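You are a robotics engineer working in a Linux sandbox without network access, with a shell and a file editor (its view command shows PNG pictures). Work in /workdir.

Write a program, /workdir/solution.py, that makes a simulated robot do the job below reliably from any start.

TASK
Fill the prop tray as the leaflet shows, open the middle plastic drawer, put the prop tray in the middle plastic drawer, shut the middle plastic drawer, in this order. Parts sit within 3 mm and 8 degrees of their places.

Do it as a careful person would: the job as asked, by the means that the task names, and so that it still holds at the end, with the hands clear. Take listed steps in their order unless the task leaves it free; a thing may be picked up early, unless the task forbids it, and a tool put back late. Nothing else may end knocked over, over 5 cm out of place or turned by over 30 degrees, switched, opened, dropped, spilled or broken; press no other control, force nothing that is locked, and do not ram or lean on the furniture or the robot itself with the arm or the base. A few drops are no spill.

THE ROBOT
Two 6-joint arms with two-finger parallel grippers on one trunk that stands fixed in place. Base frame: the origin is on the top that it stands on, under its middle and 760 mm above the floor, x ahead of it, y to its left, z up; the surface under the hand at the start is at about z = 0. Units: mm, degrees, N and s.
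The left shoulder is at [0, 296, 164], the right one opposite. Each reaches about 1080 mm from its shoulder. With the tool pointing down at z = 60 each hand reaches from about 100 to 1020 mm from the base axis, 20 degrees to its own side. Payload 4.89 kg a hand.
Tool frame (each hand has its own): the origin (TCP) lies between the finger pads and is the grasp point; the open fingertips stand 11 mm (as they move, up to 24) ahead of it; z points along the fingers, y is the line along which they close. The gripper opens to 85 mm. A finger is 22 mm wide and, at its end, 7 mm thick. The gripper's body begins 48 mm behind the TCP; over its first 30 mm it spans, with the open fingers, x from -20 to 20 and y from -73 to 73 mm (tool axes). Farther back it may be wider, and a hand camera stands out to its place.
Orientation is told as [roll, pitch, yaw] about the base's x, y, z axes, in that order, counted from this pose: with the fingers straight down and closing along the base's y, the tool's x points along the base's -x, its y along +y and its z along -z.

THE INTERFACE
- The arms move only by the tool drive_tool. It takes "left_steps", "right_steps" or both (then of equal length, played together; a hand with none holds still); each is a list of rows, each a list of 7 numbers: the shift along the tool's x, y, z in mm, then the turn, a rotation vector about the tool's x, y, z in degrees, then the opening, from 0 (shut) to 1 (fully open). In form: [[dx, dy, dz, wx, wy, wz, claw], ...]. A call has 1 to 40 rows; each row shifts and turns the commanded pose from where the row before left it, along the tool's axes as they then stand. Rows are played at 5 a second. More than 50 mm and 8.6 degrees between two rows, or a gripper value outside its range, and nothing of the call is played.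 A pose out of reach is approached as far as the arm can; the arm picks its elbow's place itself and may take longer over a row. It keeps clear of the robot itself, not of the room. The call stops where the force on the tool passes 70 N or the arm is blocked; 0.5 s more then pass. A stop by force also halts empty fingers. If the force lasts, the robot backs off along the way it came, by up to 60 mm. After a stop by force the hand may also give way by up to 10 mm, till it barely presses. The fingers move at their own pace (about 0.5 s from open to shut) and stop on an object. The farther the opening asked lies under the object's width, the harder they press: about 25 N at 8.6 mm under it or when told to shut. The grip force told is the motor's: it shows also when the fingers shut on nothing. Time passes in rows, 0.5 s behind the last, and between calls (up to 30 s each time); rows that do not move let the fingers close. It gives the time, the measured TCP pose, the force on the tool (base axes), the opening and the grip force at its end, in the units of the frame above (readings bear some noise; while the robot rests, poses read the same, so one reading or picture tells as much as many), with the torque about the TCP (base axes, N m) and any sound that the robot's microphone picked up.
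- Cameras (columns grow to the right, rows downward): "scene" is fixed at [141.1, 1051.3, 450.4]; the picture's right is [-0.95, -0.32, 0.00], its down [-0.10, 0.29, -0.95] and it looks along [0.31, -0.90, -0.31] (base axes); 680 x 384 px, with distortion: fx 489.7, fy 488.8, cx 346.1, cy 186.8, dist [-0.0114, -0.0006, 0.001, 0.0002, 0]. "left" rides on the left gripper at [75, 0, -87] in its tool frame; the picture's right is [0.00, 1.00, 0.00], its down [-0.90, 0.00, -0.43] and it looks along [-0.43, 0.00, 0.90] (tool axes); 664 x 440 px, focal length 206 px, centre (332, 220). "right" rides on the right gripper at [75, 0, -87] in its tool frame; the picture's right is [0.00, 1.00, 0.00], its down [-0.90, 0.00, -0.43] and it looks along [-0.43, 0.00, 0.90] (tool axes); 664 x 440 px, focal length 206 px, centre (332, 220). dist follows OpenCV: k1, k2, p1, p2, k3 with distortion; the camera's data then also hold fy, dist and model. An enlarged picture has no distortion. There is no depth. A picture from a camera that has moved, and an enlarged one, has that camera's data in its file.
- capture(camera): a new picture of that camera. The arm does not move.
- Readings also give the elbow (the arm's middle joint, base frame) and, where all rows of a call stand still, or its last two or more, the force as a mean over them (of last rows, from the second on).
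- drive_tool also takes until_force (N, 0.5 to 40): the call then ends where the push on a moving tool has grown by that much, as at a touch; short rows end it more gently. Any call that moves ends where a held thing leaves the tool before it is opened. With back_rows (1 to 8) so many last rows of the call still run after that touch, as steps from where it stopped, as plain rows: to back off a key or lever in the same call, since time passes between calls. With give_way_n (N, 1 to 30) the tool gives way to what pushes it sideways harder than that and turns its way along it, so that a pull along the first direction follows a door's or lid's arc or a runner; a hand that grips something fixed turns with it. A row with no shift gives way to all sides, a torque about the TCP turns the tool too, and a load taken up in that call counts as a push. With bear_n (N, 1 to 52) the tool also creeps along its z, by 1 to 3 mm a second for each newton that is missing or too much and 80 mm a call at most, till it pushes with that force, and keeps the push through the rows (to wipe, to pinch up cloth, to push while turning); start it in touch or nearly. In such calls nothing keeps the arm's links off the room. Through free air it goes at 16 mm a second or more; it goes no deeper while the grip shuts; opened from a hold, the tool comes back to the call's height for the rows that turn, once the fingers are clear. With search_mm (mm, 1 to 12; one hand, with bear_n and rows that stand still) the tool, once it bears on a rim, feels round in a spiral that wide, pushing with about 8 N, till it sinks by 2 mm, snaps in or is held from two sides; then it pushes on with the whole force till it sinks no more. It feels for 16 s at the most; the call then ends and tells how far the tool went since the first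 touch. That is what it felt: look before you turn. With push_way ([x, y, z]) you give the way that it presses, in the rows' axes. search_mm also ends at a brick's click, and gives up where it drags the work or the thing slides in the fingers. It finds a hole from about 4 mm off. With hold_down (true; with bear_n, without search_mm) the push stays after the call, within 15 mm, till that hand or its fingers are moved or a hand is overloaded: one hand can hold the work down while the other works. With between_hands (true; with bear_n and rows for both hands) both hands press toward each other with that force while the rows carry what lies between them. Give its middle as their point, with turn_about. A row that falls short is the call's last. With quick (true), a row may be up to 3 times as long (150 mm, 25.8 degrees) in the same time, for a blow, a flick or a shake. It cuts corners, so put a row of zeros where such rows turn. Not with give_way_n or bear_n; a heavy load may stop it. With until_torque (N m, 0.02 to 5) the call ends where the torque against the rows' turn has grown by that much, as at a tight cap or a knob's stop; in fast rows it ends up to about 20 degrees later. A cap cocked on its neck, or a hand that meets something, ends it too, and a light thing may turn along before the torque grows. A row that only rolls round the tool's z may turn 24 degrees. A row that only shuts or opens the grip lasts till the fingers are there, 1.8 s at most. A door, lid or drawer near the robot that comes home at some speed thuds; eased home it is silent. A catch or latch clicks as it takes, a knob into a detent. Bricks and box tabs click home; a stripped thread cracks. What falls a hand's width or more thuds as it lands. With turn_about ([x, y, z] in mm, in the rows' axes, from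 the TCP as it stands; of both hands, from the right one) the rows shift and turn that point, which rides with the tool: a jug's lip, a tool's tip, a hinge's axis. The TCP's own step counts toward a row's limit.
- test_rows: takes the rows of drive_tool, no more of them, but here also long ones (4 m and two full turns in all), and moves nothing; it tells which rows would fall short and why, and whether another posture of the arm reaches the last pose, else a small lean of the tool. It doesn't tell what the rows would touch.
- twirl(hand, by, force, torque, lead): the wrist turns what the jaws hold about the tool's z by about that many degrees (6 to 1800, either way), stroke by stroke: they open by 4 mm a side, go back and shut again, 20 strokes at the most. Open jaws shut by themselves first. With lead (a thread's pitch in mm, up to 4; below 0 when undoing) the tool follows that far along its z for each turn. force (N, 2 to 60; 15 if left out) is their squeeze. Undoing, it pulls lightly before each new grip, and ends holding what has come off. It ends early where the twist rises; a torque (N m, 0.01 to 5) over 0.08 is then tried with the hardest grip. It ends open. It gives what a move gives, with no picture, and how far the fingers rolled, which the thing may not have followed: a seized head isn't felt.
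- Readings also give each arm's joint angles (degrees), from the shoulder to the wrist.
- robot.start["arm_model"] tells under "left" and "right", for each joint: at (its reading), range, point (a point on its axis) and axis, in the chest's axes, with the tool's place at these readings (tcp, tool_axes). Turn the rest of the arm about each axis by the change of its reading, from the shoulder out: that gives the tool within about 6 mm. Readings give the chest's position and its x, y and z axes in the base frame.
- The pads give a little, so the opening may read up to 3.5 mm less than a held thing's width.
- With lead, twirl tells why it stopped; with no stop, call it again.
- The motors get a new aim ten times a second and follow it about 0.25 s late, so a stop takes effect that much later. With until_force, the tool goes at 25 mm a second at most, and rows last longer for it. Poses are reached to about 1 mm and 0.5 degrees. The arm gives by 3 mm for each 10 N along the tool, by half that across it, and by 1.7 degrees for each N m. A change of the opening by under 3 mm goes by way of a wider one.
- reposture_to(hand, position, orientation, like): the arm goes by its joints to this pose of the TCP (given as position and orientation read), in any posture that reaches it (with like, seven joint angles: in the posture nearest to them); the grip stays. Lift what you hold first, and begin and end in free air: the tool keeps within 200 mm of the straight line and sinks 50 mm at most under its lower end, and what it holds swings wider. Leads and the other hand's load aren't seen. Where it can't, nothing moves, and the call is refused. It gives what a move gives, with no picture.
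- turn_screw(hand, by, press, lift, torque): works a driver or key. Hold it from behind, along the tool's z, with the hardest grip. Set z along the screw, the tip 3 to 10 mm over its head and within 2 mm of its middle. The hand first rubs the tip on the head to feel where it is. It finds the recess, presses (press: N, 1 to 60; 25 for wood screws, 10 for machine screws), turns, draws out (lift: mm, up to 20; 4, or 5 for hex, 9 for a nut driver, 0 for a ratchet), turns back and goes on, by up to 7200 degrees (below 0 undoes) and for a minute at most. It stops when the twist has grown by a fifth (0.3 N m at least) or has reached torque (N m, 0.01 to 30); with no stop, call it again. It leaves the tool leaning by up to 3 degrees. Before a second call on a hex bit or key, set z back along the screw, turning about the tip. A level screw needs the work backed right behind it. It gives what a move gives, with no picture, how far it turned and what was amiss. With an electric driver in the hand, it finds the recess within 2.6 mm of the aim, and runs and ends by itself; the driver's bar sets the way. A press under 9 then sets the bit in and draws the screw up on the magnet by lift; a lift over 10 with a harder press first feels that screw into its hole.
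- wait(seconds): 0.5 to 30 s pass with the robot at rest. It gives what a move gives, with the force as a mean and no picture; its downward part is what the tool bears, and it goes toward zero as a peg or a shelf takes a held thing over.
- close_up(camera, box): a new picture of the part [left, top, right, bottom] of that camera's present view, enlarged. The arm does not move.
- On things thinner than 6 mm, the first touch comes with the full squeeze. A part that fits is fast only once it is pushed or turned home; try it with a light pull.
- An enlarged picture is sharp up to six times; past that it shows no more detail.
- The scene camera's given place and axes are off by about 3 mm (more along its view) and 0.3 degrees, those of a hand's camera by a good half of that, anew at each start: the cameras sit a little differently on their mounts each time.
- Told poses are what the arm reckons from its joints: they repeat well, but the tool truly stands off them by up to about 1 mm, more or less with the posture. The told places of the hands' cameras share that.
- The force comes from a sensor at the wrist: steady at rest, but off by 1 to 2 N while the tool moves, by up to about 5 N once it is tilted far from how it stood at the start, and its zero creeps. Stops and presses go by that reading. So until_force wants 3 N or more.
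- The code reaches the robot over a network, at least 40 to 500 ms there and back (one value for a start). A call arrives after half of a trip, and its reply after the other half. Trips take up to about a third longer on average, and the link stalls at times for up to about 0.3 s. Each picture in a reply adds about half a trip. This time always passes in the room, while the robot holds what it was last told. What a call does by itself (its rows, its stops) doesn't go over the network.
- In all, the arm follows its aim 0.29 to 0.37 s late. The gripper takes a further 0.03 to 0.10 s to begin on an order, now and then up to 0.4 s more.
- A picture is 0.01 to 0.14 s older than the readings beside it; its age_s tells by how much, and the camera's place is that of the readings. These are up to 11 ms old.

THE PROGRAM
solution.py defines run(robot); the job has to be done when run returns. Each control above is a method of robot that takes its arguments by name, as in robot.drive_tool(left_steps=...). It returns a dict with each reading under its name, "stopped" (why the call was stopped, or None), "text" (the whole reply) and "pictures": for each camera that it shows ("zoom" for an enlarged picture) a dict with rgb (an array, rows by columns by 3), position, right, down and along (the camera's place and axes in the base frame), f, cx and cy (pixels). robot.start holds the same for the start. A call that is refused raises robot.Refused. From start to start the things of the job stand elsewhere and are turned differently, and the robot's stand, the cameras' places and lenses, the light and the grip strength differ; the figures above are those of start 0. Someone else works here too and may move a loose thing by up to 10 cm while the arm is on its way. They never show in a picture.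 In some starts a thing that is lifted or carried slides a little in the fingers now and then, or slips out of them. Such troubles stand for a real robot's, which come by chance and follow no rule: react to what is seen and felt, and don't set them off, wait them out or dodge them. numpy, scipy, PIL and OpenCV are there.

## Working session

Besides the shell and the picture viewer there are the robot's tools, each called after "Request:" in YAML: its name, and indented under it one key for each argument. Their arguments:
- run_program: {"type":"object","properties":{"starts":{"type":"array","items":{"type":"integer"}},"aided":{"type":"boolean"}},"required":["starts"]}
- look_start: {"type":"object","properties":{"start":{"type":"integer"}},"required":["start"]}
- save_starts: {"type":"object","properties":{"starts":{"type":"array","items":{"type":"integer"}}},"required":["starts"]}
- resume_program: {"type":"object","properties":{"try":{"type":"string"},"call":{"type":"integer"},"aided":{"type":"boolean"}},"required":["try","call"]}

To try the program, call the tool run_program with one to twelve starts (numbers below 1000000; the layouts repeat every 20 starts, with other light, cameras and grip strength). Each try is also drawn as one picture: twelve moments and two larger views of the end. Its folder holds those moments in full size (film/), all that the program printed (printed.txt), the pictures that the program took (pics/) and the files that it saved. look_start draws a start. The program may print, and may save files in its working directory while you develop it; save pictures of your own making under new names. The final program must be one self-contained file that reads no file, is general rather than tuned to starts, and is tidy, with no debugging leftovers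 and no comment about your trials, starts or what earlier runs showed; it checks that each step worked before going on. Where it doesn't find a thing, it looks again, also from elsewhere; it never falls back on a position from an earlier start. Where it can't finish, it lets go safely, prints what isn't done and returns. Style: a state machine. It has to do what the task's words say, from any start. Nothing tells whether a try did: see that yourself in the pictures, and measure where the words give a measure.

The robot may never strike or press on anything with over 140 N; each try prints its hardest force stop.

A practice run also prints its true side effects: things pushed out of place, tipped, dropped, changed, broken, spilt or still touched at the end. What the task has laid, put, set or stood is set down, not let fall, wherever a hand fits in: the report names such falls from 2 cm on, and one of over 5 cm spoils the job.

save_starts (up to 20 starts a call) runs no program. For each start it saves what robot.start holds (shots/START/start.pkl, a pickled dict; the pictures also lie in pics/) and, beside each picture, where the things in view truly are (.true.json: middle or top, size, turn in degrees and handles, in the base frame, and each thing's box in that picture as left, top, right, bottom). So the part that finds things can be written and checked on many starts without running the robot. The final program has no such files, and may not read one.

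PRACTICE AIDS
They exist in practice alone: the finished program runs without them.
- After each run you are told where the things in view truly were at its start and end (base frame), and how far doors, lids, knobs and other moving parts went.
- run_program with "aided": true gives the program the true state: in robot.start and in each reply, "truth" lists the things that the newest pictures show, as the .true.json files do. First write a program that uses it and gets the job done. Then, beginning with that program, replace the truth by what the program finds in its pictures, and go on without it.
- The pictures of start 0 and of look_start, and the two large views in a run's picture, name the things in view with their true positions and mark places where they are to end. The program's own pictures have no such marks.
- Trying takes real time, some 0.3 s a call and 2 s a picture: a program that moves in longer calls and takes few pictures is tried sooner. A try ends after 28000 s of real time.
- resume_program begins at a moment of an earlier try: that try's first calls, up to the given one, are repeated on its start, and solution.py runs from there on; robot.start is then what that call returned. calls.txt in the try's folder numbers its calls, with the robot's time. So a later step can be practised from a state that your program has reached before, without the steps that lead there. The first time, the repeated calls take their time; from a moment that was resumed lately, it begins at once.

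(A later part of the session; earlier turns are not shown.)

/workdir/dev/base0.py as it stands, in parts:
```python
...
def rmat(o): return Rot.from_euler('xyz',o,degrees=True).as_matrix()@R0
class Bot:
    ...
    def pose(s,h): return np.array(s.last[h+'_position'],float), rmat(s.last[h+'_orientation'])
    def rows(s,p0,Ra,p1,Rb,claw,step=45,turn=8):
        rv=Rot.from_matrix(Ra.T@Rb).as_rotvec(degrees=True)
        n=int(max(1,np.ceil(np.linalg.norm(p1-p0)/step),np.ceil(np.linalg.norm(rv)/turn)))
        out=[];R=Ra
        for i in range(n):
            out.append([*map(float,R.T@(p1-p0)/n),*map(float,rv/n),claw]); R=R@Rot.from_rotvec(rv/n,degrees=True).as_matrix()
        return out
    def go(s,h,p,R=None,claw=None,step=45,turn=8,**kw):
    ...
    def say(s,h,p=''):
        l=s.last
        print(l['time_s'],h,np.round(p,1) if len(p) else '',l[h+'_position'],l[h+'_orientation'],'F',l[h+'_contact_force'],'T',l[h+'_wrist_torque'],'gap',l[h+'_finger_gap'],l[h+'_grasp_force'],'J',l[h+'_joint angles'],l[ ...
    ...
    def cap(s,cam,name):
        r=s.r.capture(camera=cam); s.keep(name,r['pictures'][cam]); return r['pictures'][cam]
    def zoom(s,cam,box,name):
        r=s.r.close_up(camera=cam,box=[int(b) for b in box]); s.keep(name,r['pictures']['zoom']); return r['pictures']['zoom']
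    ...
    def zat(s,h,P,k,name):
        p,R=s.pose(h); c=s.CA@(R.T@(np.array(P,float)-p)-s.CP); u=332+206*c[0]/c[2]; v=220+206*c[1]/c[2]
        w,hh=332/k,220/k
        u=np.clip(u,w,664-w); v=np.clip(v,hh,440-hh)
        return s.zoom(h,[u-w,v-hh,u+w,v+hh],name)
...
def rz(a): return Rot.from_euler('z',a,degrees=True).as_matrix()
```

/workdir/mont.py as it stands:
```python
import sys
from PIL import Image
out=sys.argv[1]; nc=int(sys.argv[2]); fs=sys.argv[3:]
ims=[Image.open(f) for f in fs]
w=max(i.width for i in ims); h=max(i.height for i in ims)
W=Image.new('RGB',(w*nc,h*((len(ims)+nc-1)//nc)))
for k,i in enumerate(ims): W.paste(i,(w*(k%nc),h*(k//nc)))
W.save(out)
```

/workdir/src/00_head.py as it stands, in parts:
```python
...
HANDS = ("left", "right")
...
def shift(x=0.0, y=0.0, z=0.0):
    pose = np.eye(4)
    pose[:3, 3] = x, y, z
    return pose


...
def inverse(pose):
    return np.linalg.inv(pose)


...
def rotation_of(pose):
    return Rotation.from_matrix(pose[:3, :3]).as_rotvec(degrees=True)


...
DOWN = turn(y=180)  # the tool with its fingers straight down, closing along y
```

Request:
run_program:
  starts: [8]
  aided: true

```text
start 8: the program ran to its end; ended at 52 s after 47 calls; force stops 0; side effects: none; picture: runs/004_start8/film.png
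truly, at the start (base frame, mm): prop tray middle [300.0, 5.0, 28.0], turned -114.0 degrees; long divider middle [473.0, 50.0, 22.0], turned -91.0 degrees; long divider middle [518.0, 49.0, 22.0], turned -91.0 degrees; short divider middle [563.0, 48.0, 22.0], turned -91.0 degrees; toy carrot middle [381.0, -276.0, 20.0], turned -20.0 degrees; toy eggplant middle [259.0, -252.0, 16.0], turned 91.0 degrees; toy pepper middle [631.0, -277.0, 22.0], turned -107.0 degrees; toy lemon middle [249.0, -355.0, 25.0], turned 139.0 degrees; flat wooden bar middle [587.0, -166.0, 8.0], turned -14.0 degrees; coffee pod middle [458.0, -413.0, 22.0], turned 67.0 degrees; toy carrot middle [420.0, 297.0, 20.0], turned 179.0 degrees; toy eggplant middle [390.0, 201.0, 16.0], turned -162.0 degrees; toy lemon middle [445.0, 411.0, 25.0], turned 14.0 degrees; coffee pod middle [317.0, 340.0, 22.0], turned -112.0 degrees; middle plastic drawer middle [747.0, -453.0, 136.0], slid to 0.0 (shut 0.0, open 210.0); middle plastic drawer inside top [724.0, -411.0, 122.0], turned -151.0 degrees
truly, at the end (base frame, mm): prop tray middle [300.0, 5.0, 28.0], turned -114.0 degrees; long divider middle [473.0, 50.0, 22.0], turned -91.0 degrees; long divider middle [518.0, 49.0, 22.0], turned -91.0 degrees; short divider middle [563.0, 48.0, 22.0], turned -91.0 degrees; toy carrot middle [381.0, -276.0, 20.0], turned -20.0 degrees; toy eggplant middle [259.0, -252.0, 16.0], turned 91.0 degrees; toy pepper middle [631.0, -277.0, 22.0], turned -107.0 degrees; toy lemon middle [249.0, -355.0, 25.0], turned 139.0 degrees; flat wooden bar middle [587.0, -166.0, 8.0], turned -14.0 degrees; coffee pod middle [458.0, -413.0, 22.0], turned 67.0 degrees; toy carrot middle [420.0, 297.0, 20.0], turned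 179.0 degrees; toy eggplant middle [390.0, 201.0, 16.0], turned -162.0 degrees; toy lemon middle [445.0, 411.0, 25.0], turned 14.0 degrees; coffee pod middle [317.0, 340.0, 22.0], turned -112.0 degrees; middle plastic drawer middle [643.0, -262.0, 136.0], slid to 210.0 (shut 0.0, open 210.0); middle plastic drawer inside top [619.0, -220.0, 122.0], turned -151.0 degrees
truly, parts that move: middle plastic drawer slides from 0 (shut) to 210 (open) mm: 0 at the start, 0 to 210 on the way, 210 at the end
```

```bash
cd /workdir; cd $(ls -d runs/* | tail -1); pwd; cat log.txt | sed 's/ J \[.*\]//' | cut -c1-900; python3 ../../mont.py ../../v/b.png 3 D?.png
```

```text
/workdir/runs/004_start8
[0, 0, 0] 0.9 [555.9, 75.1, 333.2] [0.0, 0.0, 0.0]
[0, 0, 0] 1.7 [555.9, 75.1, 333.2] [0.0, 0.0, 0.0]
[0.3, 0, 0] 2.6 [555.9, 75.1, 333.2] [0.0, 0.0, 0.0]
[0.3, 0, 0] 3.5 [555.9, 75.1, 333.2] [0.0, 0.0, 0.0]
[0.3, 0, 0] 4.3 [555.3, 74.5, 332.9] [0.0, 0.0, 0.0]
[-0.3, 0, 0] 5.2 [555.3, 74.5, 332.9] [0.0, 0.0, 0.0]
[-0.3, 0, 0] 6.0 [556.0, 75.3, 333.0] [0.0, 0.0, 0.0]
[40, 0, 0] 6.9 [515.1, 75.3, 333.0] [0.0, -0.2, 0.0]
[0, 0, 0] 7.7 [515.2, 75.3, 332.9] [0.0, 0.0, 0.0]
[-40, 0, 0] 8.6 [555.4, 75.1, 332.9] [0.0, 0.1, 0.0]
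[0, 0, 0] 9.5 [555.4, 75.2, 332.9] [0.0, 0.0, 0.0]
[0, 40, 0] 10.3 [555.9, 115.3, 333.6] [-0.2, -0.1, 0.0]
[0, -40, 0] 11.3 [555.6, 74.9, 333.0] [0.1, 0.0, 0.0]
[0, 40, 0] 12.2 [555.6, 115.6, 333.3] [-0.2, -0.1, 0.0]
[0, -40, 0] 13.1 [555.6, 74.9, 333.3] [0.2, 0.0, 0.0]
{'stopped': None, 'text': "right hand would fall short: row 10, 11, 12, 13, 14 (row 10: the arm would meet the robot's body; short by 22.0 mm and 7.0 degrees; no clear posture reaches the last pose from here; it does with the tool turned by [9.0, 5.0, -11.0] degrees about the base axes)", 'right hand would fall short': "row 10, 11, 12, 13, 14 (row 10: the arm would meet the robot's body; short by 22.0 mm and 7.0 degrees; no clear posture reaches the last pose from here; it does with the tool turned by [9.0, 5.0, -11.0] degrees about the base axes)", 'pictures': {}}
{'stopped': None, 'text': 'every row is in reach', 'every row is in reach': '', 'pictures': {}}
14.3 right [ 400 -520  350] [400.1, -519.8, 349.8] [0.2, -0.2, -0.1] F [0.6, 0.5, 0.1] T [-0.08, 0.11, -0.01] gap 85.0 0.1 None
16.9 left [ 569. -128.  303.] [568.5, -127.4, 303.9] [0.3, -44.9, -61.6] F [-0.5, 1.6, -2.9] T [-0.42, -0.21, -0.03] gap 85.0 0.0 None
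20.0 left [ 631.4 -242.4  183. ] [631.2, -243.6, 182.7] [70.0, -0.4, -151.3] F [-1.0, 2.4, -5.0] T [-0.69, -0.39, 0.0] gap 85.0 0.1 None
21.2 left [ 631.4 -242.4  143. ] [631.8, -242.7, 142.7] [70.0, 0.0, -151.7] F [-0.9, 2.0, -3.9] T [-0.57, -0.33, 0.01] gap 85.0 0.0 None
24.1 right [ 480 -470  200] [436.6, -488.6, 286.0] [4.4, -16.5, 14.2] F [0.6, -0.6, 1.3] T [0.05, 0.12, 0.02] gap 85.0 0.1 stopped in row 5 (right hand): the arm was blocked (forearm on something outside); the commanded pose is now the measured one
25.4 left [ 641. -260.  195.] [640.1, -260.0, 195.4] [70.0, -0.1, -151.3] F [-1.1, 1.9, -4.1] T [-0.57, -0.36, 0.03] gap 38.5 0.0 None
27.7 left [ 658.3 -291.7  187. ] [658.3, -291.4, 186.9] [70.0, -0.1, -151.2] F [-0.7, 2.1, -4.1] T [-0.59, -0.32, -0.02] gap 38.5 0.0 None
29.4 left [ 658.3 -291.7  187. ] [658.3, -291.3, 189.4] [70.9, 0.0, -151.7] F [-0.7, 2.5, -1.0] T [-1.02, -0.56, 0.04] gap 10.5 41.9 None
32.8 left [ 633.3 -245.9  187. ] [633.9, -247.5, 189.5] [70.7, 0.1, -151.6] F [1.2, -1.4, 2.0] T [-1.21, -0.51, 0.04] gap 10.5 41.2 None
[{'name': 'middle plastic drawer', 'centre': [723.0, -409.0, 136.0], 'handles': [[640.0, -260.0, 183.0]], 'moves': 'slides', 'axis': [-0.48, 0.87, 0.0], 'now': 50.5, 'shut_open': [0.0, 210.0]}, {'name': 'middle plastic drawer inside', 'top': [699.0, -367.0, 122.0], 'size': [216.0, 184.0], 'yaw': -151.0}]
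35.8 left [ 608.4 -200.2  187. ] [607.8, -201.1, 189.2] [70.1, 0.2, -151.6] F [2.2, -2.6, 4.2] T [-1.29, -0.54, 0.04] gap 10.5 42.4 None
[{'name': 'middle plastic drawer', 'centre': [697.0, -362.0, 136.0], 'handles': [[615.0, -214.0, 183.0]], 'moves': 'slides', 'axis': [-0.48, 0.87, 0.0], 'now': 102.3, 'shut_open': [0.0, 210.0]}, {'name': 'middle plastic drawer inside', 'top': [674.0, -321.0, 122.0], 'size': [216.0, 184.0], 'yaw': -151.0}]
38.6 left [ 583.4 -154.4  187. ] [582.1, -153.5, 188.3] [69.9, 0.0, -151.6] F [0.3, -1.6, 3.7] T [-1.08, -0.52, -0.31] gap 10.5 41.8 None
[{'name': 'middle plastic drawer', 'centre': [671.0, -315.0, 136.0], 'handles': [[589.0, -166.0, 181.0]], 'moves': 'slides', 'axis': [-0.48, 0.88, -0.01], 'now': 153.9, 'shut_open': [0.0, 210.0]}, {'name': 'middle plastic drawer inside', 'top': [648.0, -273.0, 122.0], 'size': [216.0, 184.0], 'yaw': -151.0}]
41.4 left [ 558.4 -108.6  187. ] [558.2, -109.2, 187.4] [69.8, 0.0, -151.6] F [-0.1, -0.8, 2.3] T [-1.02, -0.56, -0.23] gap 10.5 41.7 None
[{'name': 'middle plastic drawer', 'centre': [647.0, -271.0, 135.0], 'handles': [[565.0, -122.0, 180.0]], 'moves': 'slides', 'axis': [-0.48, 0.88, -0.01], 'now': 202.0, 'shut_open': [0.0, 210.0]}, {'name': 'middle plastic drawer inside', 'top': [624.0, -229.0, 121.0], 'size': [216.0, 184.0], 'yaw': -151.0}]
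43.6 left [552.7 -98.1 187. ] [553.0, -98.3, 185.9] [69.6, 0.0, -151.3] F [0.5, -1.6, 1.2] T [-1.04, -0.66, -0.22] gap 10.5 41.9 None
45.3 left [553.  -98.3 185.9] [553.9, -97.2, 183.4] [69.2, 0.2, -150.7] F [-0.7, 2.0, -4.2] T [-0.58, -0.35, -0.02] gap 42.3 0.0 None
46.3 left [523.9 -45.3 207. ] [524.3, -45.4, 207.0] [69.6, -0.2, -151.1] F [-0.3, 1.6, -4.7] T [-0.62, -0.37, -0.03] gap 42.3 0.1 None
49.6 left [523.9 -45.3 333. ] [522.5, -45.2, 332.6] [-0.2, -30.0, -61.4] F [-0.5, 1.0, -2.0] T [-0.24, -0.15, -0.03] gap 42.3 0.1 None
51.5 left [ 641. -260.  353.] [614.5, -214.4, 348.5] [0.4, -6.7, -61.5] F [-0.5, 0.7, -0.5] T [-0.13, -0.08, 0.0] gap 85.0 0.1 None
```

View /workdir/v/b.png

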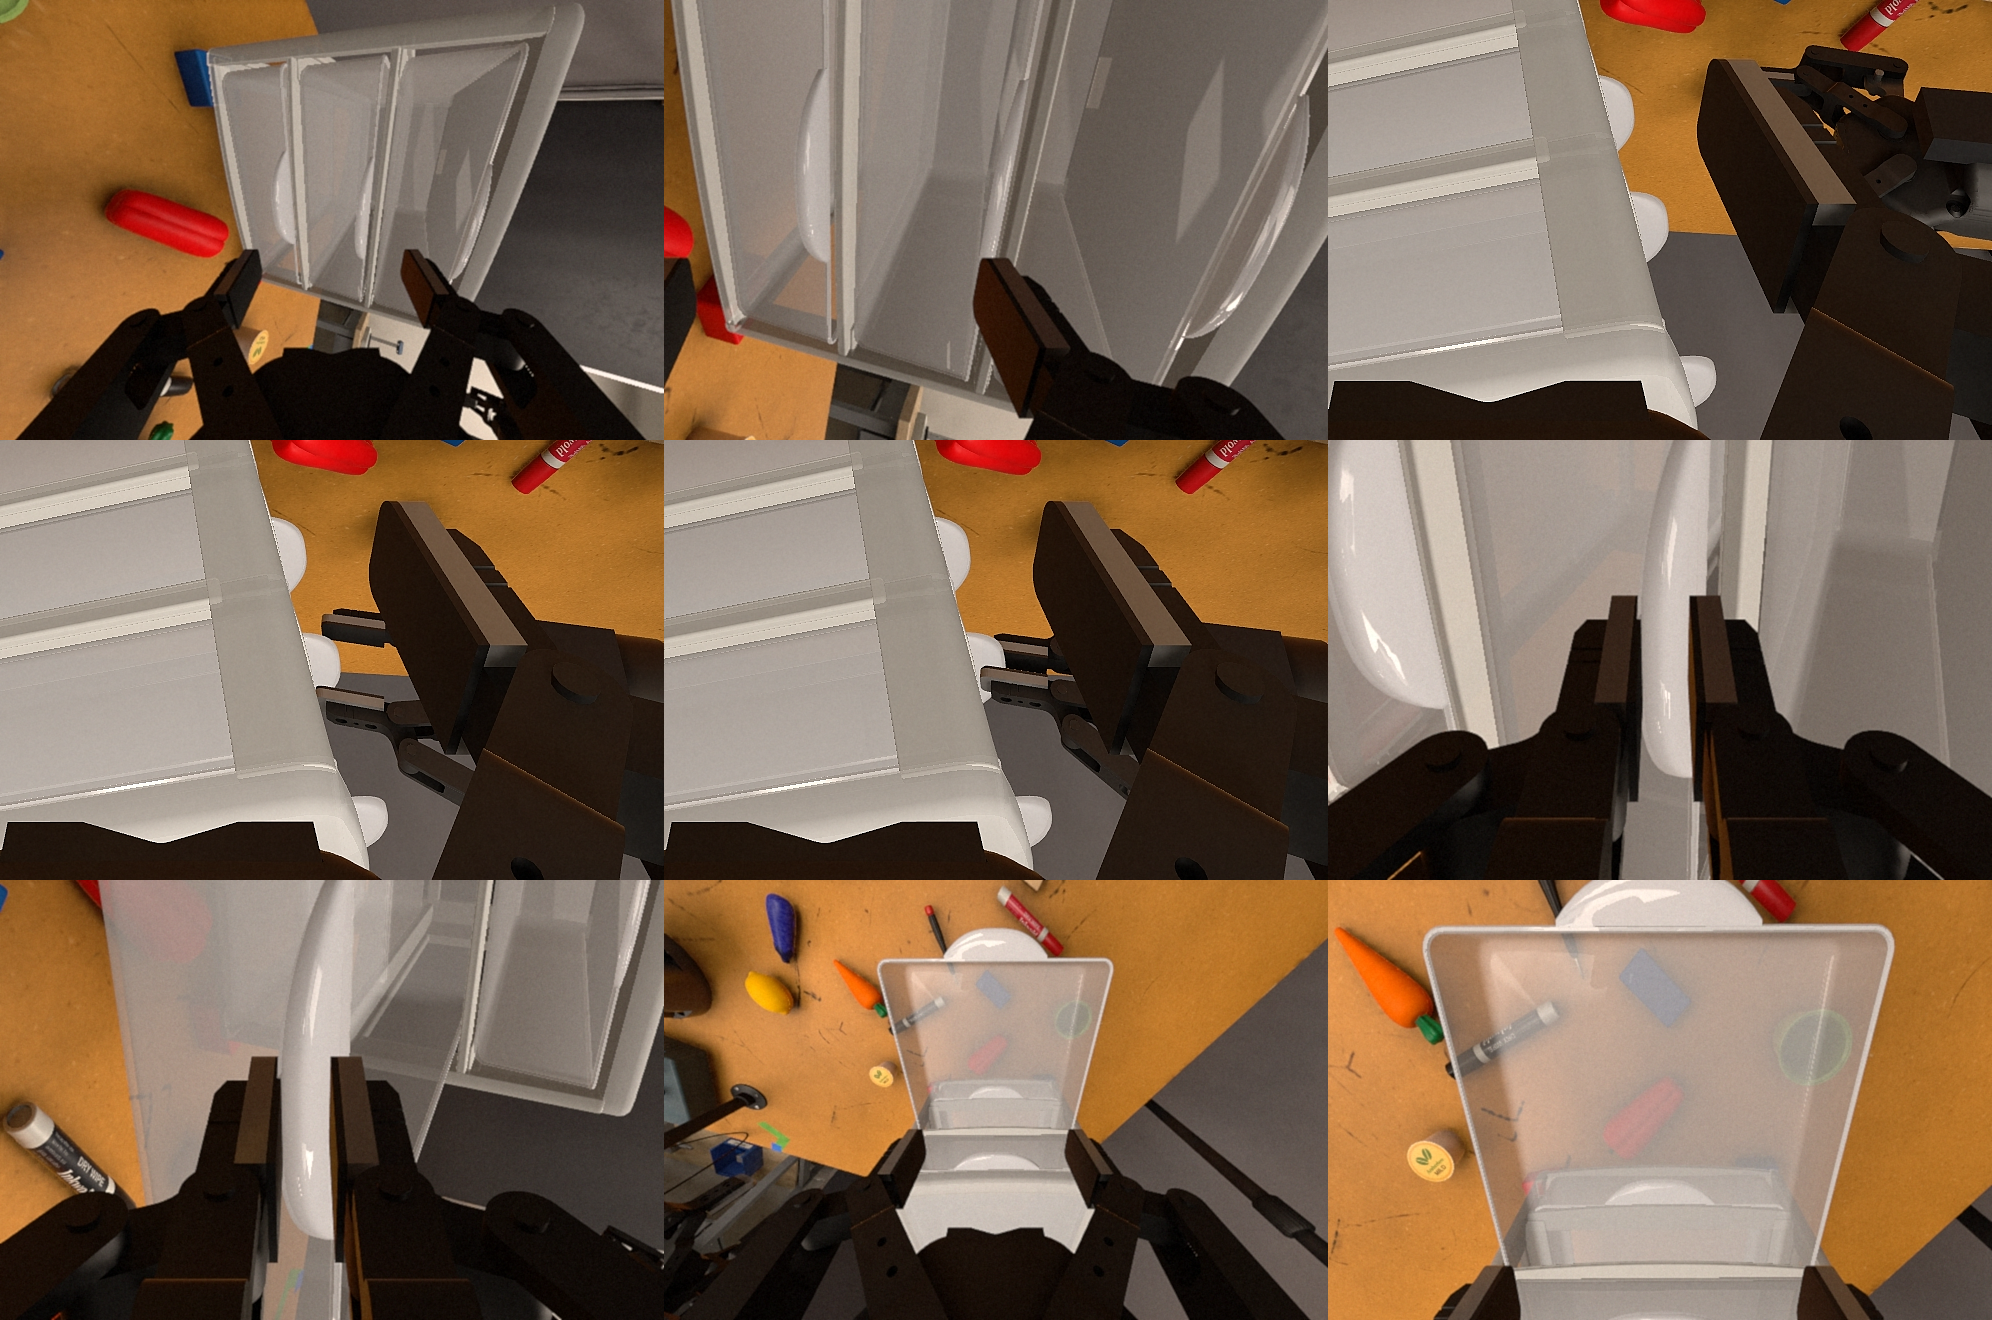

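```bash
cd /workdir; ls runs/004_start8/film; python3 - <<'E'
from PIL import Image
import glob
W=Image.new('RGB',(1360,768))
W.paste(Image.open(sorted(glob.glob('runs/004_start8/film/*'))[7]).resize((680,384)),(0,0))
for k,s in enumerate((16,0,2)):
    W.paste(Image.open(f'shots/{s}/pics/000_scene.png'),(680*((k+1)%2),384*((k+1)//2)))
W.save('v/a.png')
E
```

```text
00_0s.png
01_5s.png
02_10s.png
03_17s.png
04_24s.png
05_29s.png
06_33s.png
07_36s.png
08_39s.png
09_41s.png
10_50s.png
11_52s.png
```

View /workdir/v/a.png

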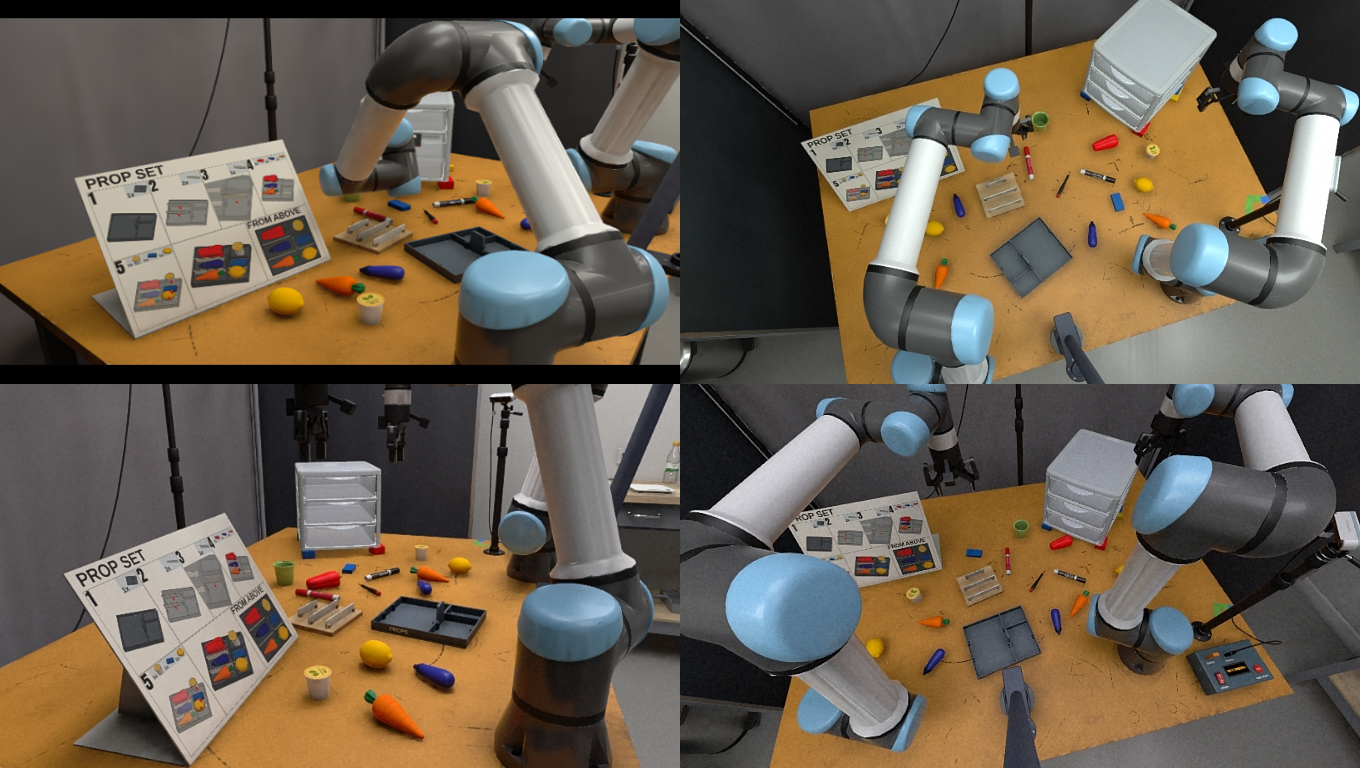

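```bash
cd /workdir; cat > dev/t2.py <<'E'
import pickle,numpy as np,cv2
np.set_printoptions(precision=0,suppress=True)
def ray(p,u,v): return p['along']+(u-p['cx'])/p['f']*p['right']+(v-p['cy'])/p['f']*p['down']
def hit(p,u,v,z=0):
    d=ray(p,u,v); return p['position']+d*(z-p['position'][2])/d[2]
S=lambda s,c='scene':pickle.load(open(f'shots/{s}/start.pkl','rb'))['pictures'][c]
print('pole',hit(S(0),493,168),hit(S(2),520,249),hit(S(16),545,223),hit(S(3,'right'),292,28),hit(S(14,'right'),270,25),hit(S(4,'right'),237,8))
for z in (450,500,550): print(z,hit(S(2),667,139,z),hit(S(3),288,33,z),hit(S(16),657,175,z))
p=S(0); d=ray(p,503,14); b=hit(p,493,168); print(p['position']+d*(b[1]-p['position'][1])/d[1])
print('boom',hit(S(16),388,337),hit(S(2),337,316),hit(S(16),383,313,120),hit(S(2),333,285,120))
for s in range(20):
    p=S(s,'left'); r=p['rgb'].astype(float)+5
    m=((r[...,1]/r[...,0]>1.02)&(r[...,2]/r[...,1]<0.7)).astype(np.uint8); n,l,st,c=cv2.connectedComponentsWithStats(m)
    k=1+np.argmax(st[1:,4]); print(s,hit(p,*c[k],30)[:2],end='; ')
E
python3 dev/t2.py
```

```text
pole [ 187. -636.    0.] [  74. -650.    0.] [ 201. -637.    0.] [ 187. -698.    0.] [ 175. -649.    0.] [ 196. -652.    0.]
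450 [ 138. -745.  450.] [1717. -704.  450.] [ 196. -690.  450.]
500 [ 109. -654.  500.] [1595. -616.  500.] [ 190. -645.  500.]
550 [  80. -563.  550.] [1473. -528.  550.] [ 184. -600.  550.]
[ 201. -636.  496.]
boom [ 6. -6.  0.] [-0. -6.  0.] [ 80.  -3. 120.] [ 63. -10. 120.]
0 [ 744. -150.]; 1 [ 709. -238.]; 2 [ 635. -156.]; 3 [ 746. -193.]; 4 [ 743. -148.]; 5 [ 737. -156.]; 6 [ 739. -156.]; 7 [ 742. -150.]; 8 [ 739. -157.]; 9 [ 740. -198.]; 10 [ 739. -205.]; 11 [ 741. -150.]; 12 [ 683. -248.]; 13 [ 723. -152.]; 14 [ 738. -147.]; 15 [ 696. -145.]; 16 [ 738. -145.]; 17 [ 747. -145.]; 18 [ 307. -247.]; 19 [ 744. -206.]; 
```

```bash
cd /workdir; cat > dev/t3.py <<'E'
exec(open('src/00_head.py').read())
import pickle
from PIL import Image
np.set_printoptions(precision=1,suppress=True,linewidth=200)
W=Image.new('RGB',(1500,640))
for s in range(20):
    d=pickle.load(open(f'shots/{s}/start.pkl','rb')); o=[]
    for h in HANDS:
        T=shift(*d[h+'_position']); T[:3,:3]=Rotation.from_euler('xyz',d[h+'_orientation'],degrees=True).as_matrix(); T=T@DOWN
        p=d['pictures'][h]; C=shift(*p['position']); C[:3,:3]=np.c_[p['right'],p['down'],p['along']]
        M=inverse(T)@C
        N=np.eye(4); N[:3,:3]=np.array([[0,1,0],[-.9022,0,-.4313],[-.4313,0,.9022]]).T
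        o+=[M[:3,3],rotation_of(M@inverse(N))]
    if s<20:
        W.paste(Image.fromarray(d['pictures']['left']['rgb'][235:315,195:270]).resize((150,160)),(300*(s%5),160*(s//5)))
        W.paste(Image.fromarray(d['pictures']['left']['rgb'][235:315,394:469]).resize((150,160)),(300*(s%5)+150,160*(s//5)))
    if s in(0,1,2,3,9,13,15): print(s,*o)
W.save('v/a.png')
E
python3 dev/t3.py
```

```text
0 [ 75.   -0.1 -88. ] [0.  0.  0.1] [ 75.8   0.5 -87.2] [ 0. -0.  0.]
1 [ 74.8   0.  -87.8] [-0.   0.1 -0. ] [ 75.1  -0.6 -87.5] [ 0.   0.1 -0. ]
2 [ 75.2   0.3 -87.9] [0. 0. 0.] [ 74.9   0.2 -87.3] [-0.  0.  0.]
3 [ 74.9   0.  -88. ] [-0. -0.  0.] [ 75.5  -0.2 -87.6] [ 0.  -0.1  0. ]
9 [ 74.9   0.  -88.1] [0.  0.1 0. ] [ 75.8  -0.5 -87.2] [ 0.   0.1 -0. ]
13 [ 75.1   0.1 -87.8] [-0.   0.   0.1] [ 74.6  -0.  -87.2] [0.  0.  0.1]
15 [ 75.8   0.2 -87.6] [ 0.1  0.1 -0.1] [ 75.1  -0.3 -87.1] [0.1 0.  0. ]
```

View /workdir/v/a.png

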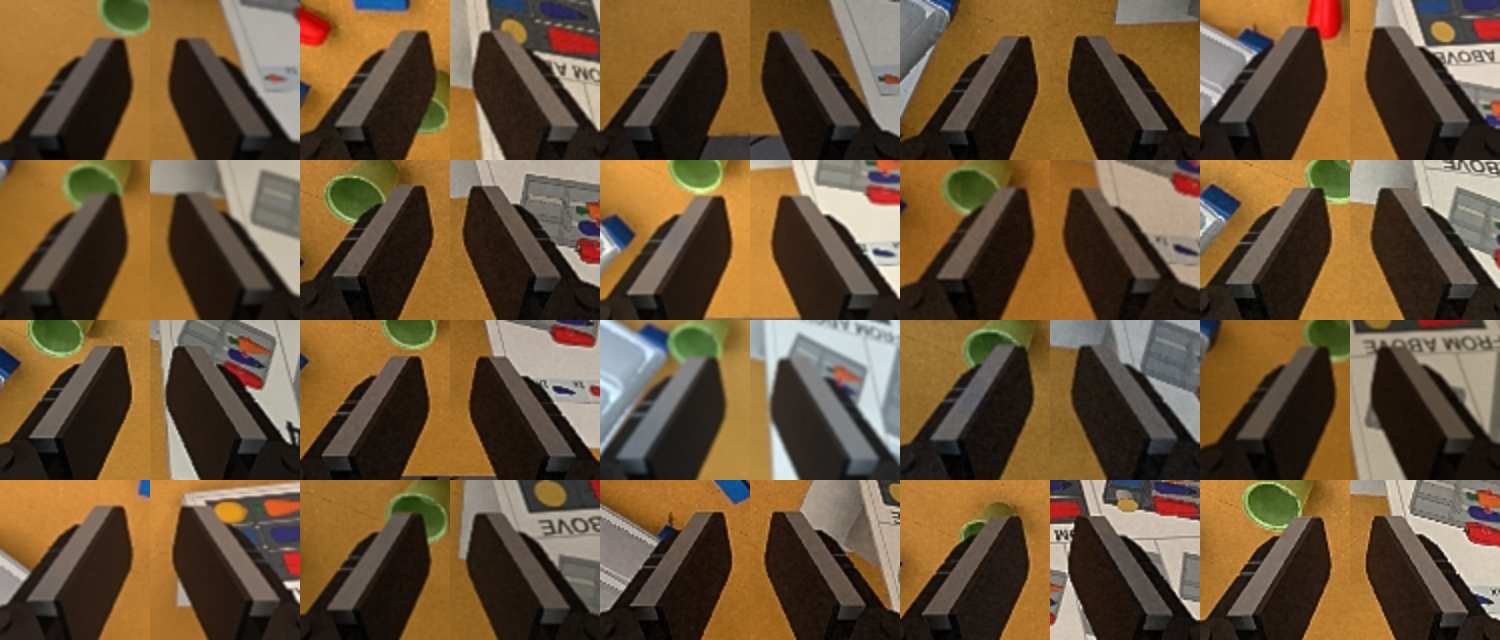

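```bash
cd /workdir; cat > dev/e4.py <<'E'
def run(robot):
    import sys
    b=Bot(robot)
    so=sys.stdout; sys.stdout=open('log.txt','w')
    D={}; truth={}
    def note(r):
        for t in r.get('truth',[]): truth[(t['name'],tuple(t.get('centre',t.get('top'))))]=t
    note(robot.start)
    def keep(name,pic):
        D[name]=dict(pic,read={k:v for k,v in b.last.items() if k.startswith(('left_','right_'))})
    b.keep=keep
    def both(pl,ol,pr,orr):
        L=b.rows(*b.pose('left'),np.array(pl,float),rmat(ol),1); R=b.rows(*b.pose('right'),np.array(pr,float),rmat(orr),1)
        n=max(len(L),len(R))+1; z=[[0,0,0,0,0,0,1]]
        b.last=robot.drive_tool(left_steps=L+z*(n-len(L)),right_steps=R+z*(n-len(R))); b.say('left'); b.say('right')
    pl,_=b.pose('left'); pr,_=b.pose('right')
    both([*pl[:2],400],[0,0,0],[*pr[:2],400],[0,0,0])
    both([560,200,400],[0,0,0],[560,-230,400],[0,0,0])
    b.cap('left','left_s1'); b.cap('right','right_s1')
    both([340,240,400],[0,0,0],[340,-240,400],[0,0,0])
    b.cap('left','left_s0'); b.cap('right','right_s0')
    for h in ('left','right'): b.zoom(h,[202,190,462,362],h+'_fing0')
    T=lambda n:[t for (k,_),t in truth.items() if k==n]
    d=T('middle plastic drawer')[0]; H=np.array(d['handles'][0]); a=np.array(d['axis']); A=np.degrees(np.arctan2(-a[1],-a[0]))
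    both([470,330,330],[0,-25,0],H+a*110+[0,0,150],[0,-30,A])
    b.zoom('left',[200,90,520,302],'left_leaf'); b.cap('right','right_cab'); b.zat('right',H-[0,0,90],1.8,'right_cabz')
    both([400,420,300],[0,0,0],[450,-380,400],[0,0,0])
    t=T('prop tray')[0]; C=np.array(t['centre'])
    def things(h):
        k=0
        for n in ('toy carrot','toy eggplant','toy lemon','coffee pod','toy pepper','flat wooden bar'):
            for t in T(n):
                c=np.array(t['centre'])
                if (c[1]>60 and n!='flat wooden bar')!=(h=='left'): continue
                base=np.array([60,420 if h=='left' else -420])
                if np.linalg.norm(c[:2]-base)<270: continue
                near=(c-H)@a<170
                if near: b.go(h,[*(c+a*90)[:2],330],[0,0,A])
                else: b.go(h,[c[0]+40,c[1],360 if c[1]<-380 else 330 if h=='right' else 270],[0,0,0])
                b.zat(h,c,5,f'{h}_{n.split()[-1]}'); D[f'{h}_{n.split()[-1]}']['truth']=t
    def tray(h):
        s=1 if h=='left' else -1
        for k,(yaw,z) in enumerate(((s*45,200),(-s*45,120),(-s*135,200))):
            b.go(h,[*(C+rz(yaw)@[45 if z<150 else 20,0,0])[:2],z],[0,0,yaw]); b.go(h,*b.pose(h))
            b.zat(h,C,1.4 if z<150 else 2.0,f'{h}_tray{k}')
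            if k==2: b.zoom(h,[202,190,462,362],h+'_fing1')
    things('left'); tray('left')
    c=np.array(T('long divider')[1]['centre'])
    b.go('left',[c[0],c[1],200],[0,0,-90]); b.zat('left',c,3,'left_rack0')
    b.go('left',[c[0],c[1],90],[0,0,-90]); b.zat('left',c,2,'left_rack1')
    b.go('left',[400,420,350],[0,0,0])
    things('right'); b.go('right',[400,-150,330],[0,0,0]); tray('right')
    b.go('right',[230,-60,200],[0,-25,160]); b.cap('right','right_boom')
    pickle.dump((D,list(truth.values())),open('data.pkl','wb'))
    sys.stdout.close(); sys.stdout=so
E
cat dev/base0.py dev/e4.py > solution.py
```

```text
(no output)
```

Request:
run_program:
  starts: [9,12,2,11,17,4]
  aided: true

```text
start 9: the program ran to its end; ended at 66 s after 60 calls; force stops 0; side effects: none; picture: runs/005_start9/film.png
truly, at the start (base frame, mm): prop tray middle [288.0, -20.0, 28.0], turned -20.0 degrees; long divider middle [460.0, 32.0, 22.0], turned -92.0 degrees; long divider middle [505.0, 31.0, 22.0], turned -92.0 degrees; short divider middle [550.0, 30.0, 22.0], turned -92.0 degrees; toy carrot middle [368.0, -301.0, 20.0], turned -104.0 degrees; toy eggplant middle [256.0, -417.0, 16.0], turned -71.0 degrees; toy pepper middle [539.0, -465.0, 22.0], turned 90.0 degrees; toy lemon middle [405.0, -497.0, 25.0], turned -129.0 degrees; flat wooden bar middle [628.0, -182.0, 8.0], turned 42.0 degrees; coffee pod middle [678.0, -267.0, 22.0], turned 176.0 degrees; toy carrot middle [525.0, 209.0, 20.0], turned 15.0 degrees; toy eggplant middle [268.0, 212.0, 16.0], turned 86.0 degrees; toy lemon middle [489.0, 342.0, 25.0], turned -142.0 degrees; coffee pod middle [352.0, 146.0, 22.0], turned -105.0 degrees; middle plastic drawer middle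 [803.0, -537.0, 136.0], slid to 0.0 (shut 0.0, open 210.0); middle plastic drawer inside top [771.0, -501.0, 122.0], turned -139.0 degrees
truly, at the end (base frame, mm): prop tray middle [288.0, -20.0, 28.0], turned -20.0 degrees; long divider middle [460.0, 32.0, 22.0], turned -92.0 degrees; long divider middle [505.0, 31.0, 22.0], turned -92.0 degrees; short divider middle [550.0, 30.0, 22.0], turned -92.0 degrees; toy carrot middle [368.0, -301.0, 20.0], turned -104.0 degrees; toy eggplant middle [256.0, -417.0, 16.0], turned -71.0 degrees; toy pepper middle [539.0, -465.0, 22.0], turned 90.0 degrees; toy lemon middle [405.0, -497.0, 25.0], turned -129.0 degrees; flat wooden bar middle [628.0, -182.0, 8.0], turned 42.0 degrees; coffee pod middle [678.0, -267.0, 22.0], turned 176.0 degrees; toy carrot middle [525.0, 209.0, 20.0], turned 15.0 degrees; toy eggplant middle [268.0, 212.0, 16.0], turned 86.0 degrees; toy lemon middle [489.0, 342.0, 25.0], turned -142.0 degrees; coffee pod middle [352.0, 146.0, 22.0], turned -105.0 degrees; middle plastic drawer middle [803.0, -537.0, 136.0], slid to 0.0 (shut 0.0, open 210.0); middle plastic drawer inside top [771.0, -501.0, 122.0], turned -139.0 degrees
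truly, parts that move: middle plastic drawer slides from 0 (shut) to 210 (open) mm: 0 at the start, 0 to 0 on the way, 0 at the end

start 12: the program ran to its end; ended at 64 s after 56 calls; force stops 0; side effects: none; picture: runs/005_start12/film.png
truly, at the start (base frame, mm): prop tray middle [203.0, -91.0, 28.0], turned -132.0 degrees; long divider middle [435.0, -10.0, 22.0], turned -91.0 degrees; long divider middle [480.0, -11.0, 22.0], turned -91.0 degrees; short divider middle [525.0, -11.0, 22.0], turned -91.0 degrees; toy carrot middle [296.0, -373.0, 20.0], turned -12.0 degrees; toy eggplant middle [214.0, -474.0, 16.0], turned 57.0 degrees; toy pepper middle [537.0, -382.0, 22.0], turned -110.0 degrees; toy lemon middle [472.0, -570.0, 25.0], turned 34.0 degrees; flat wooden bar middle [649.0, -392.0, 8.0], turned 5.0 degrees; coffee pod middle [342.0, -480.0, 22.0], turned -53.0 degrees; toy carrot middle [217.0, 200.0, 20.0], turned -159.0 degrees; toy eggplant middle [425.0, 295.0, 16.0], turned -176.0 degrees; toy lemon middle [295.0, 299.0, 25.0], turned 64.0 degrees; coffee pod middle [418.0, 129.0, 22.0], turned 89.0 degrees; middle plastic drawer middle [741.0, -487.0, 136.0], slid to 0.0 (shut 0.0, open 210.0); middle plastic drawer inside top [704.0, -457.0, 122.0], turned -128.0 degrees
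truly, at the end (base frame, mm): prop tray middle [203.0, -91.0, 28.0], turned -132.0 degrees; long divider middle [435.0, -10.0, 22.0], turned -91.0 degrees; long divider middle [480.0, -11.0, 22.0], turned -91.0 degrees; short divider middle [525.0, -11.0, 22.0], turned -91.0 degrees; toy carrot middle [296.0, -373.0, 20.0], turned -12.0 degrees; toy pepper middle [537.0, -382.0, 22.0], turned -110.0 degrees; toy lemon middle [472.0, -570.0, 25.0], turned 34.0 degrees; flat wooden bar middle [649.0, -392.0, 8.0], turned 5.0 degrees; coffee pod middle [342.0, -480.0, 22.0], turned -53.0 degrees; toy carrot middle [217.0, 200.0, 20.0], turned -159.0 degrees; toy eggplant middle [425.0, 295.0, 16.0], turned -176.0 degrees; toy lemon middle [295.0, 299.0, 25.0], turned 64.0 degrees; coffee pod middle [418.0, 129.0, 22.0], turned 89.0 degrees; middle plastic drawer middle [741.0, -487.0, 136.0], slid to 0.0 (shut 0.0, open 210.0); middle plastic drawer inside top [704.0, -457.0, 122.0], turned -128.0 degrees; divider holder middle [480.0, -11.0, 11.0], turned -91.0 degrees
truly, parts that move: middle plastic drawer slides from 0 (shut) to 210 (open) mm: 0 at the start, 0 to 0 on the way, 0 at the end

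start 2: the program ran to its end; ended at 69 s after 54 calls; force stops 0; side effects: none; picture: runs/005_start2/film.png
truly, at the start (base frame, mm): prop tray middle [187.0, 19.0, 28.0], turned -80.0 degrees; long divider middle [368.0, 54.0, 22.0], turned -75.0 degrees; long divider middle [412.0, 65.0, 22.0], turned -75.0 degrees; short divider middle [455.0, 77.0, 22.0], turned -75.0 degrees; toy carrot middle [256.0, -271.0, 20.0], turned -48.0 degrees; toy eggplant middle [210.0, -177.0, 16.0], turned -4.0 degrees; toy pepper middle [532.0, -287.0, 22.0], turned -82.0 degrees; toy lemon middle [346.0, -481.0, 25.0], turned -105.0 degrees; flat wooden bar middle [563.0, 71.0, 8.0], turned -108.0 degrees; toy carrot middle [294.0, 235.0, 20.0], turned -105.0 degrees; toy eggplant middle [160.0, 238.0, 16.0], turned -45.0 degrees; toy lemon middle [240.0, 417.0, 25.0], turned 20.0 degrees; coffee pod middle [405.0, 296.0, 22.0], turned -125.0 degrees; middle plastic drawer middle [674.0, -430.0, 136.0], slid to 0.0 (shut 0.0, open 210.0); top plastic drawer middle [674.0, -430.0, 216.0], slid to 0.0 (shut 0.0, open 210.0); small plastic cabinet middle [677.0, -432.0, 158.0], turned -131.0 degrees
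truly, at the end (base frame, mm): prop tray middle [187.0, 19.0, 28.0], turned -80.0 degrees; long divider middle [368.0, 54.0, 22.0], turned -75.0 degrees; long divider middle [412.0, 65.0, 22.0], turned -75.0 degrees; short divider middle [455.0, 77.0, 22.0], turned -75.0 degrees; toy carrot middle [256.0, -271.0, 20.0], turned -48.0 degrees; toy eggplant middle [210.0, -177.0, 16.0], turned -4.0 degrees; toy pepper middle [532.0, -287.0, 22.0], turned -82.0 degrees; toy lemon middle [346.0, -481.0, 25.0], turned -105.0 degrees; flat wooden bar middle [563.0, 71.0, 8.0], turned -108.0 degrees; coffee pod middle [252.0, -418.0, 22.0], turned 70.0 degrees; toy carrot middle [294.0, 235.0, 20.0], turned -105.0 degrees; toy eggplant middle [160.0, 238.0, 16.0], turned -45.0 degrees; toy lemon middle [240.0, 417.0, 25.0], turned 20.0 degrees; coffee pod middle [405.0, 296.0, 22.0], turned -125.0 degrees; middle plastic drawer middle [674.0, -430.0, 136.0], slid to 0.0 (shut 0.0, open 210.0); middle plastic drawer inside top [639.0, -398.0, 122.0], turned -131.0 degrees
truly, parts that move: middle plastic drawer slides from 0 (shut) to 210 (open) mm: 0 at the start, 0 to 0 on the way, 0 at the end; top plastic drawer slides from 0 (shut) to 210 (open) mm: 0 at the start, 0 to 0 on the way, 0 at the end

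start 11: the program ran to its end; ended at 77 s after 58 calls; force stops 0; side effects: none; picture: runs/005_start11/film.png
truly, at the start (base frame, mm): prop tray middle [279.0, -20.0, 28.0], turned -92.0 degrees; long divider middle [478.0, 64.0, 22.0], turned -96.0 degrees; long divider middle [523.0, 60.0, 22.0], turned -96.0 degrees; short divider middle [568.0, 55.0, 22.0], turned -96.0 degrees; toy carrot middle [254.0, -210.0, 20.0], turned -7.0 degrees; toy eggplant middle [246.0, -356.0, 16.0], turned 76.0 degrees; toy pepper middle [601.0, -340.0, 22.0], turned -109.0 degrees; toy lemon middle [335.0, -407.0, 25.0], turned 142.0 degrees; flat wooden bar middle [691.0, -332.0, 8.0], turned 40.0 degrees; coffee pod middle [528.0, -510.0, 22.0], turned -25.0 degrees; toy carrot middle [457.0, 193.0, 20.0], turned 168.0 degrees; toy eggplant middle [310.0, 168.0, 16.0], turned 111.0 degrees; toy lemon middle [471.0, 348.0, 25.0], turned -174.0 degrees; coffee pod middle [247.0, 280.0, 22.0], turned 103.0 degrees; middle plastic drawer middle [787.0, -511.0, 136.0], slid to 0.0 (shut 0.0, open 210.0); middle plastic drawer inside top [762.0, -470.0, 122.0], turned -148.0 degrees
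truly, at the end (base frame, mm): prop tray middle [279.0, -20.0, 28.0], turned -92.0 degrees; long divider middle [478.0, 64.0, 22.0], turned -96.0 degrees; long divider middle [523.0, 60.0, 22.0], turned -96.0 degrees; short divider middle [568.0, 55.0, 22.0], turned -96.0 degrees; toy carrot middle [254.0, -210.0, 20.0], turned -7.0 degrees; toy eggplant middle [246.0, -356.0, 16.0], turned 76.0 degrees; toy pepper middle [601.0, -340.0, 22.0], turned -109.0 degrees; toy lemon middle [335.0, -407.0, 25.0], turned 142.0 degrees; flat wooden bar middle [691.0, -332.0, 8.0], turned 40.0 degrees; coffee pod middle [528.0, -510.0, 22.0], turned -25.0 degrees; toy carrot middle [457.0, 193.0, 20.0], turned 168.0 degrees; toy eggplant middle [310.0, 168.0, 16.0], turned 111.0 degrees; toy lemon middle [471.0, 348.0, 25.0], turned -174.0 degrees; coffee pod middle [247.0, 280.0, 22.0], turned 103.0 degrees; middle plastic drawer middle [787.0, -511.0, 136.0], slid to 0.0 (shut 0.0, open 210.0); middle plastic drawer inside top [762.0, -470.0, 122.0], turned -148.0 degrees
truly, parts that move: middle plastic drawer slides from 0 (shut) to 210 (open) mm: 0 at the start, 0 to 0 on the way, 0 at the end

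start 17: the program ran to its end; ended at 78 s after 60 calls; force stops 0; side effects: none; picture: runs/005_start17/film.png
truly, at the start (base frame, mm): prop tray middle [289.0, -6.0, 28.0], turned -89.0 degrees; long divider middle [456.0, 67.0, 22.0], turned -94.0 degrees; long divider middle [501.0, 64.0, 22.0], turned -94.0 degrees; short divider middle [546.0, 61.0, 22.0], turned -94.0 degrees; toy carrot middle [449.0, -479.0, 20.0], turned -148.0 degrees; toy eggplant middle [350.0, -237.0, 16.0], turned -10.0 degrees; toy pepper middle [618.0, -384.0, 22.0], turned -102.0 degrees; toy lemon middle [268.0, -470.0, 25.0], turned 69.0 degrees; flat wooden bar middle [666.0, -233.0, 8.0], turned 29.0 degrees; coffee pod middle [489.0, -50.0, 22.0], turned -86.0 degrees; toy carrot middle [305.0, 205.0, 20.0], turned -168.0 degrees; toy eggplant middle [473.0, 297.0, 16.0], turned 37.0 degrees; toy lemon middle [344.0, 436.0, 25.0], turned 165.0 degrees; coffee pod middle [329.0, 344.0, 22.0], turned 102.0 degrees; middle plastic drawer middle [802.0, -501.0, 136.0], slid to 0.0 (shut 0.0, open 210.0); middle plastic drawer inside top [765.0, -471.0, 122.0], turned -130.0 degrees
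truly, at the end (base frame, mm): prop tray middle [289.0, -6.0, 28.0], turned -89.0 degrees; long divider middle [456.0, 67.0, 22.0], turned -94.0 degrees; long divider middle [501.0, 64.0, 22.0], turned -94.0 degrees; short divider middle [546.0, 61.0, 22.0], turned -94.0 degrees; toy carrot middle [449.0, -479.0, 20.0], turned -148.0 degrees; toy eggplant middle [350.0, -237.0, 16.0], turned -10.0 degrees; toy pepper middle [618.0, -384.0, 22.0], turned -102.0 degrees; toy lemon middle [268.0, -470.0, 25.0], turned 69.0 degrees; flat wooden bar middle [666.0, -233.0, 8.0], turned 29.0 degrees; coffee pod middle [489.0, -50.0, 22.0], turned -86.0 degrees; toy carrot middle [305.0, 205.0, 20.0], turned -168.0 degrees; toy eggplant middle [473.0, 297.0, 16.0], turned 37.0 degrees; toy lemon middle [344.0, 436.0, 25.0], turned 165.0 degrees; coffee pod middle [329.0, 344.0, 22.0], turned 102.0 degrees; middle plastic drawer middle [802.0, -501.0, 136.0], slid to 0.0 (shut 0.0, open 210.0); middle plastic drawer inside top [765.0, -471.0, 122.0], turned -130.0 degrees
truly, parts that move: middle plastic drawer slides from 0 (shut) to 210 (open) mm: 0 at the start, 0 to 0 on the way, 0 at the end

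start 4: the program ran to its end; ended at 63 s after 60 calls; force stops 0; side effects: none; picture: runs/005_start4/film.png
truly, at the start (base frame, mm): prop tray middle [251.0, -42.0, 28.0], turned 49.0 degrees; long divider middle [490.0, 76.0, 22.0], turned -89.0 degrees; long divider middle [535.0, 77.0, 22.0], turned -89.0 degrees; short divider middle [580.0, 77.0, 22.0], turned -89.0 degrees; toy carrot middle [342.0, -403.0, 20.0], turned 13.0 degrees; toy eggplant middle [354.0, -282.0, 16.0], turned -104.0 degrees; toy pepper middle [681.0, -215.0, 22.0], turned -8.0 degrees; toy lemon middle [464.0, -501.0, 25.0], turned 91.0 degrees; flat wooden bar middle [709.0, -39.0, 8.0], turned 177.0 degrees; coffee pod middle [520.0, -402.0, 22.0], turned 60.0 degrees; toy carrot middle [265.0, 459.0, 20.0], turned -73.0 degrees; toy eggplant middle [402.0, 378.0, 16.0], turned 54.0 degrees; toy lemon middle [390.0, 194.0, 25.0], turned -87.0 degrees; coffee pod middle [533.0, 248.0, 22.0], turned -126.0 degrees; middle plastic drawer middle [804.0, -499.0, 136.0], slid to 0.0 (shut 0.0, open 210.0); middle plastic drawer inside top [765.0, -472.0, 122.0], turned -124.0 degrees
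truly, at the end (base frame, mm): prop tray middle [251.0, -42.0, 28.0], turned 49.0 degrees; long divider middle [490.0, 76.0, 22.0], turned -89.0 degrees; long divider middle [535.0, 77.0, 22.0], turned -89.0 degrees; short divider middle [580.0, 77.0, 22.0], turned -89.0 degrees; toy carrot middle [342.0, -403.0, 20.0], turned 13.0 degrees; toy eggplant middle [354.0, -282.0, 16.0], turned -104.0 degrees; toy pepper middle [681.0, -215.0, 22.0], turned -8.0 degrees; toy lemon middle [464.0, -501.0, 25.0], turned 91.0 degrees; flat wooden bar middle [709.0, -39.0, 8.0], turned 177.0 degrees; coffee pod middle [520.0, -402.0, 22.0], turned 60.0 degrees; toy carrot middle [265.0, 459.0, 20.0], turned -73.0 degrees; toy eggplant middle [402.0, 378.0, 16.0], turned 54.0 degrees; toy lemon middle [390.0, 194.0, 25.0], turned -87.0 degrees; coffee pod middle [533.0, 248.0, 22.0], turned -126.0 degrees; middle plastic drawer middle [804.0, -499.0, 136.0], slid to 0.0 (shut 0.0, open 210.0); small screwdriver middle [486.0, -153.0, 7.0], turned -43.0 degrees
truly, parts that move: middle plastic drawer slides from 0 (shut) to 210 (open) mm: 0 at the start, 0 to 0 on the way, 0 at the end
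```

```bash
cd /workdir; ls runs; grep -h stopped runs/*/log.txt | cut -c1-400
```

```text
002_start8
003_start8
004_start8
005_start11
005_start12
005_start17
005_start2
005_start4
005_start9
{'stopped': None, 'text': "right hand would fall short: row 10, 11, 12, 13, 14 (row 10: the arm would meet the robot's body; short by 22.0 mm and 7.0 degrees; no clear posture reaches the last pose from here; it does with the tool turned by [9.0, 5.0, -11.0] degrees about the base axes)", 'right hand would fall short': "row 10, 11, 12, 13, 14 (row 10: the arm would meet the robot's body; short by 
{'stopped': None, 'text': 'every row is in reach', 'every row is in reach': '', 'pictures': {}}
24.1 right [ 480 -470  200] [436.6, -488.6, 286.0] [4.4, -16.5, 14.2] F [0.6, -0.6, 1.3] T [0.05, 0.12, 0.02] gap 85.0 0.1 J [-42.1, -26.1, 0.0, 121.7, 101.2, 73.9, -56.1] stopped in row 5 (right hand): the arm was blocked (forearm on something outside); the commanded pose is now the measured one
```

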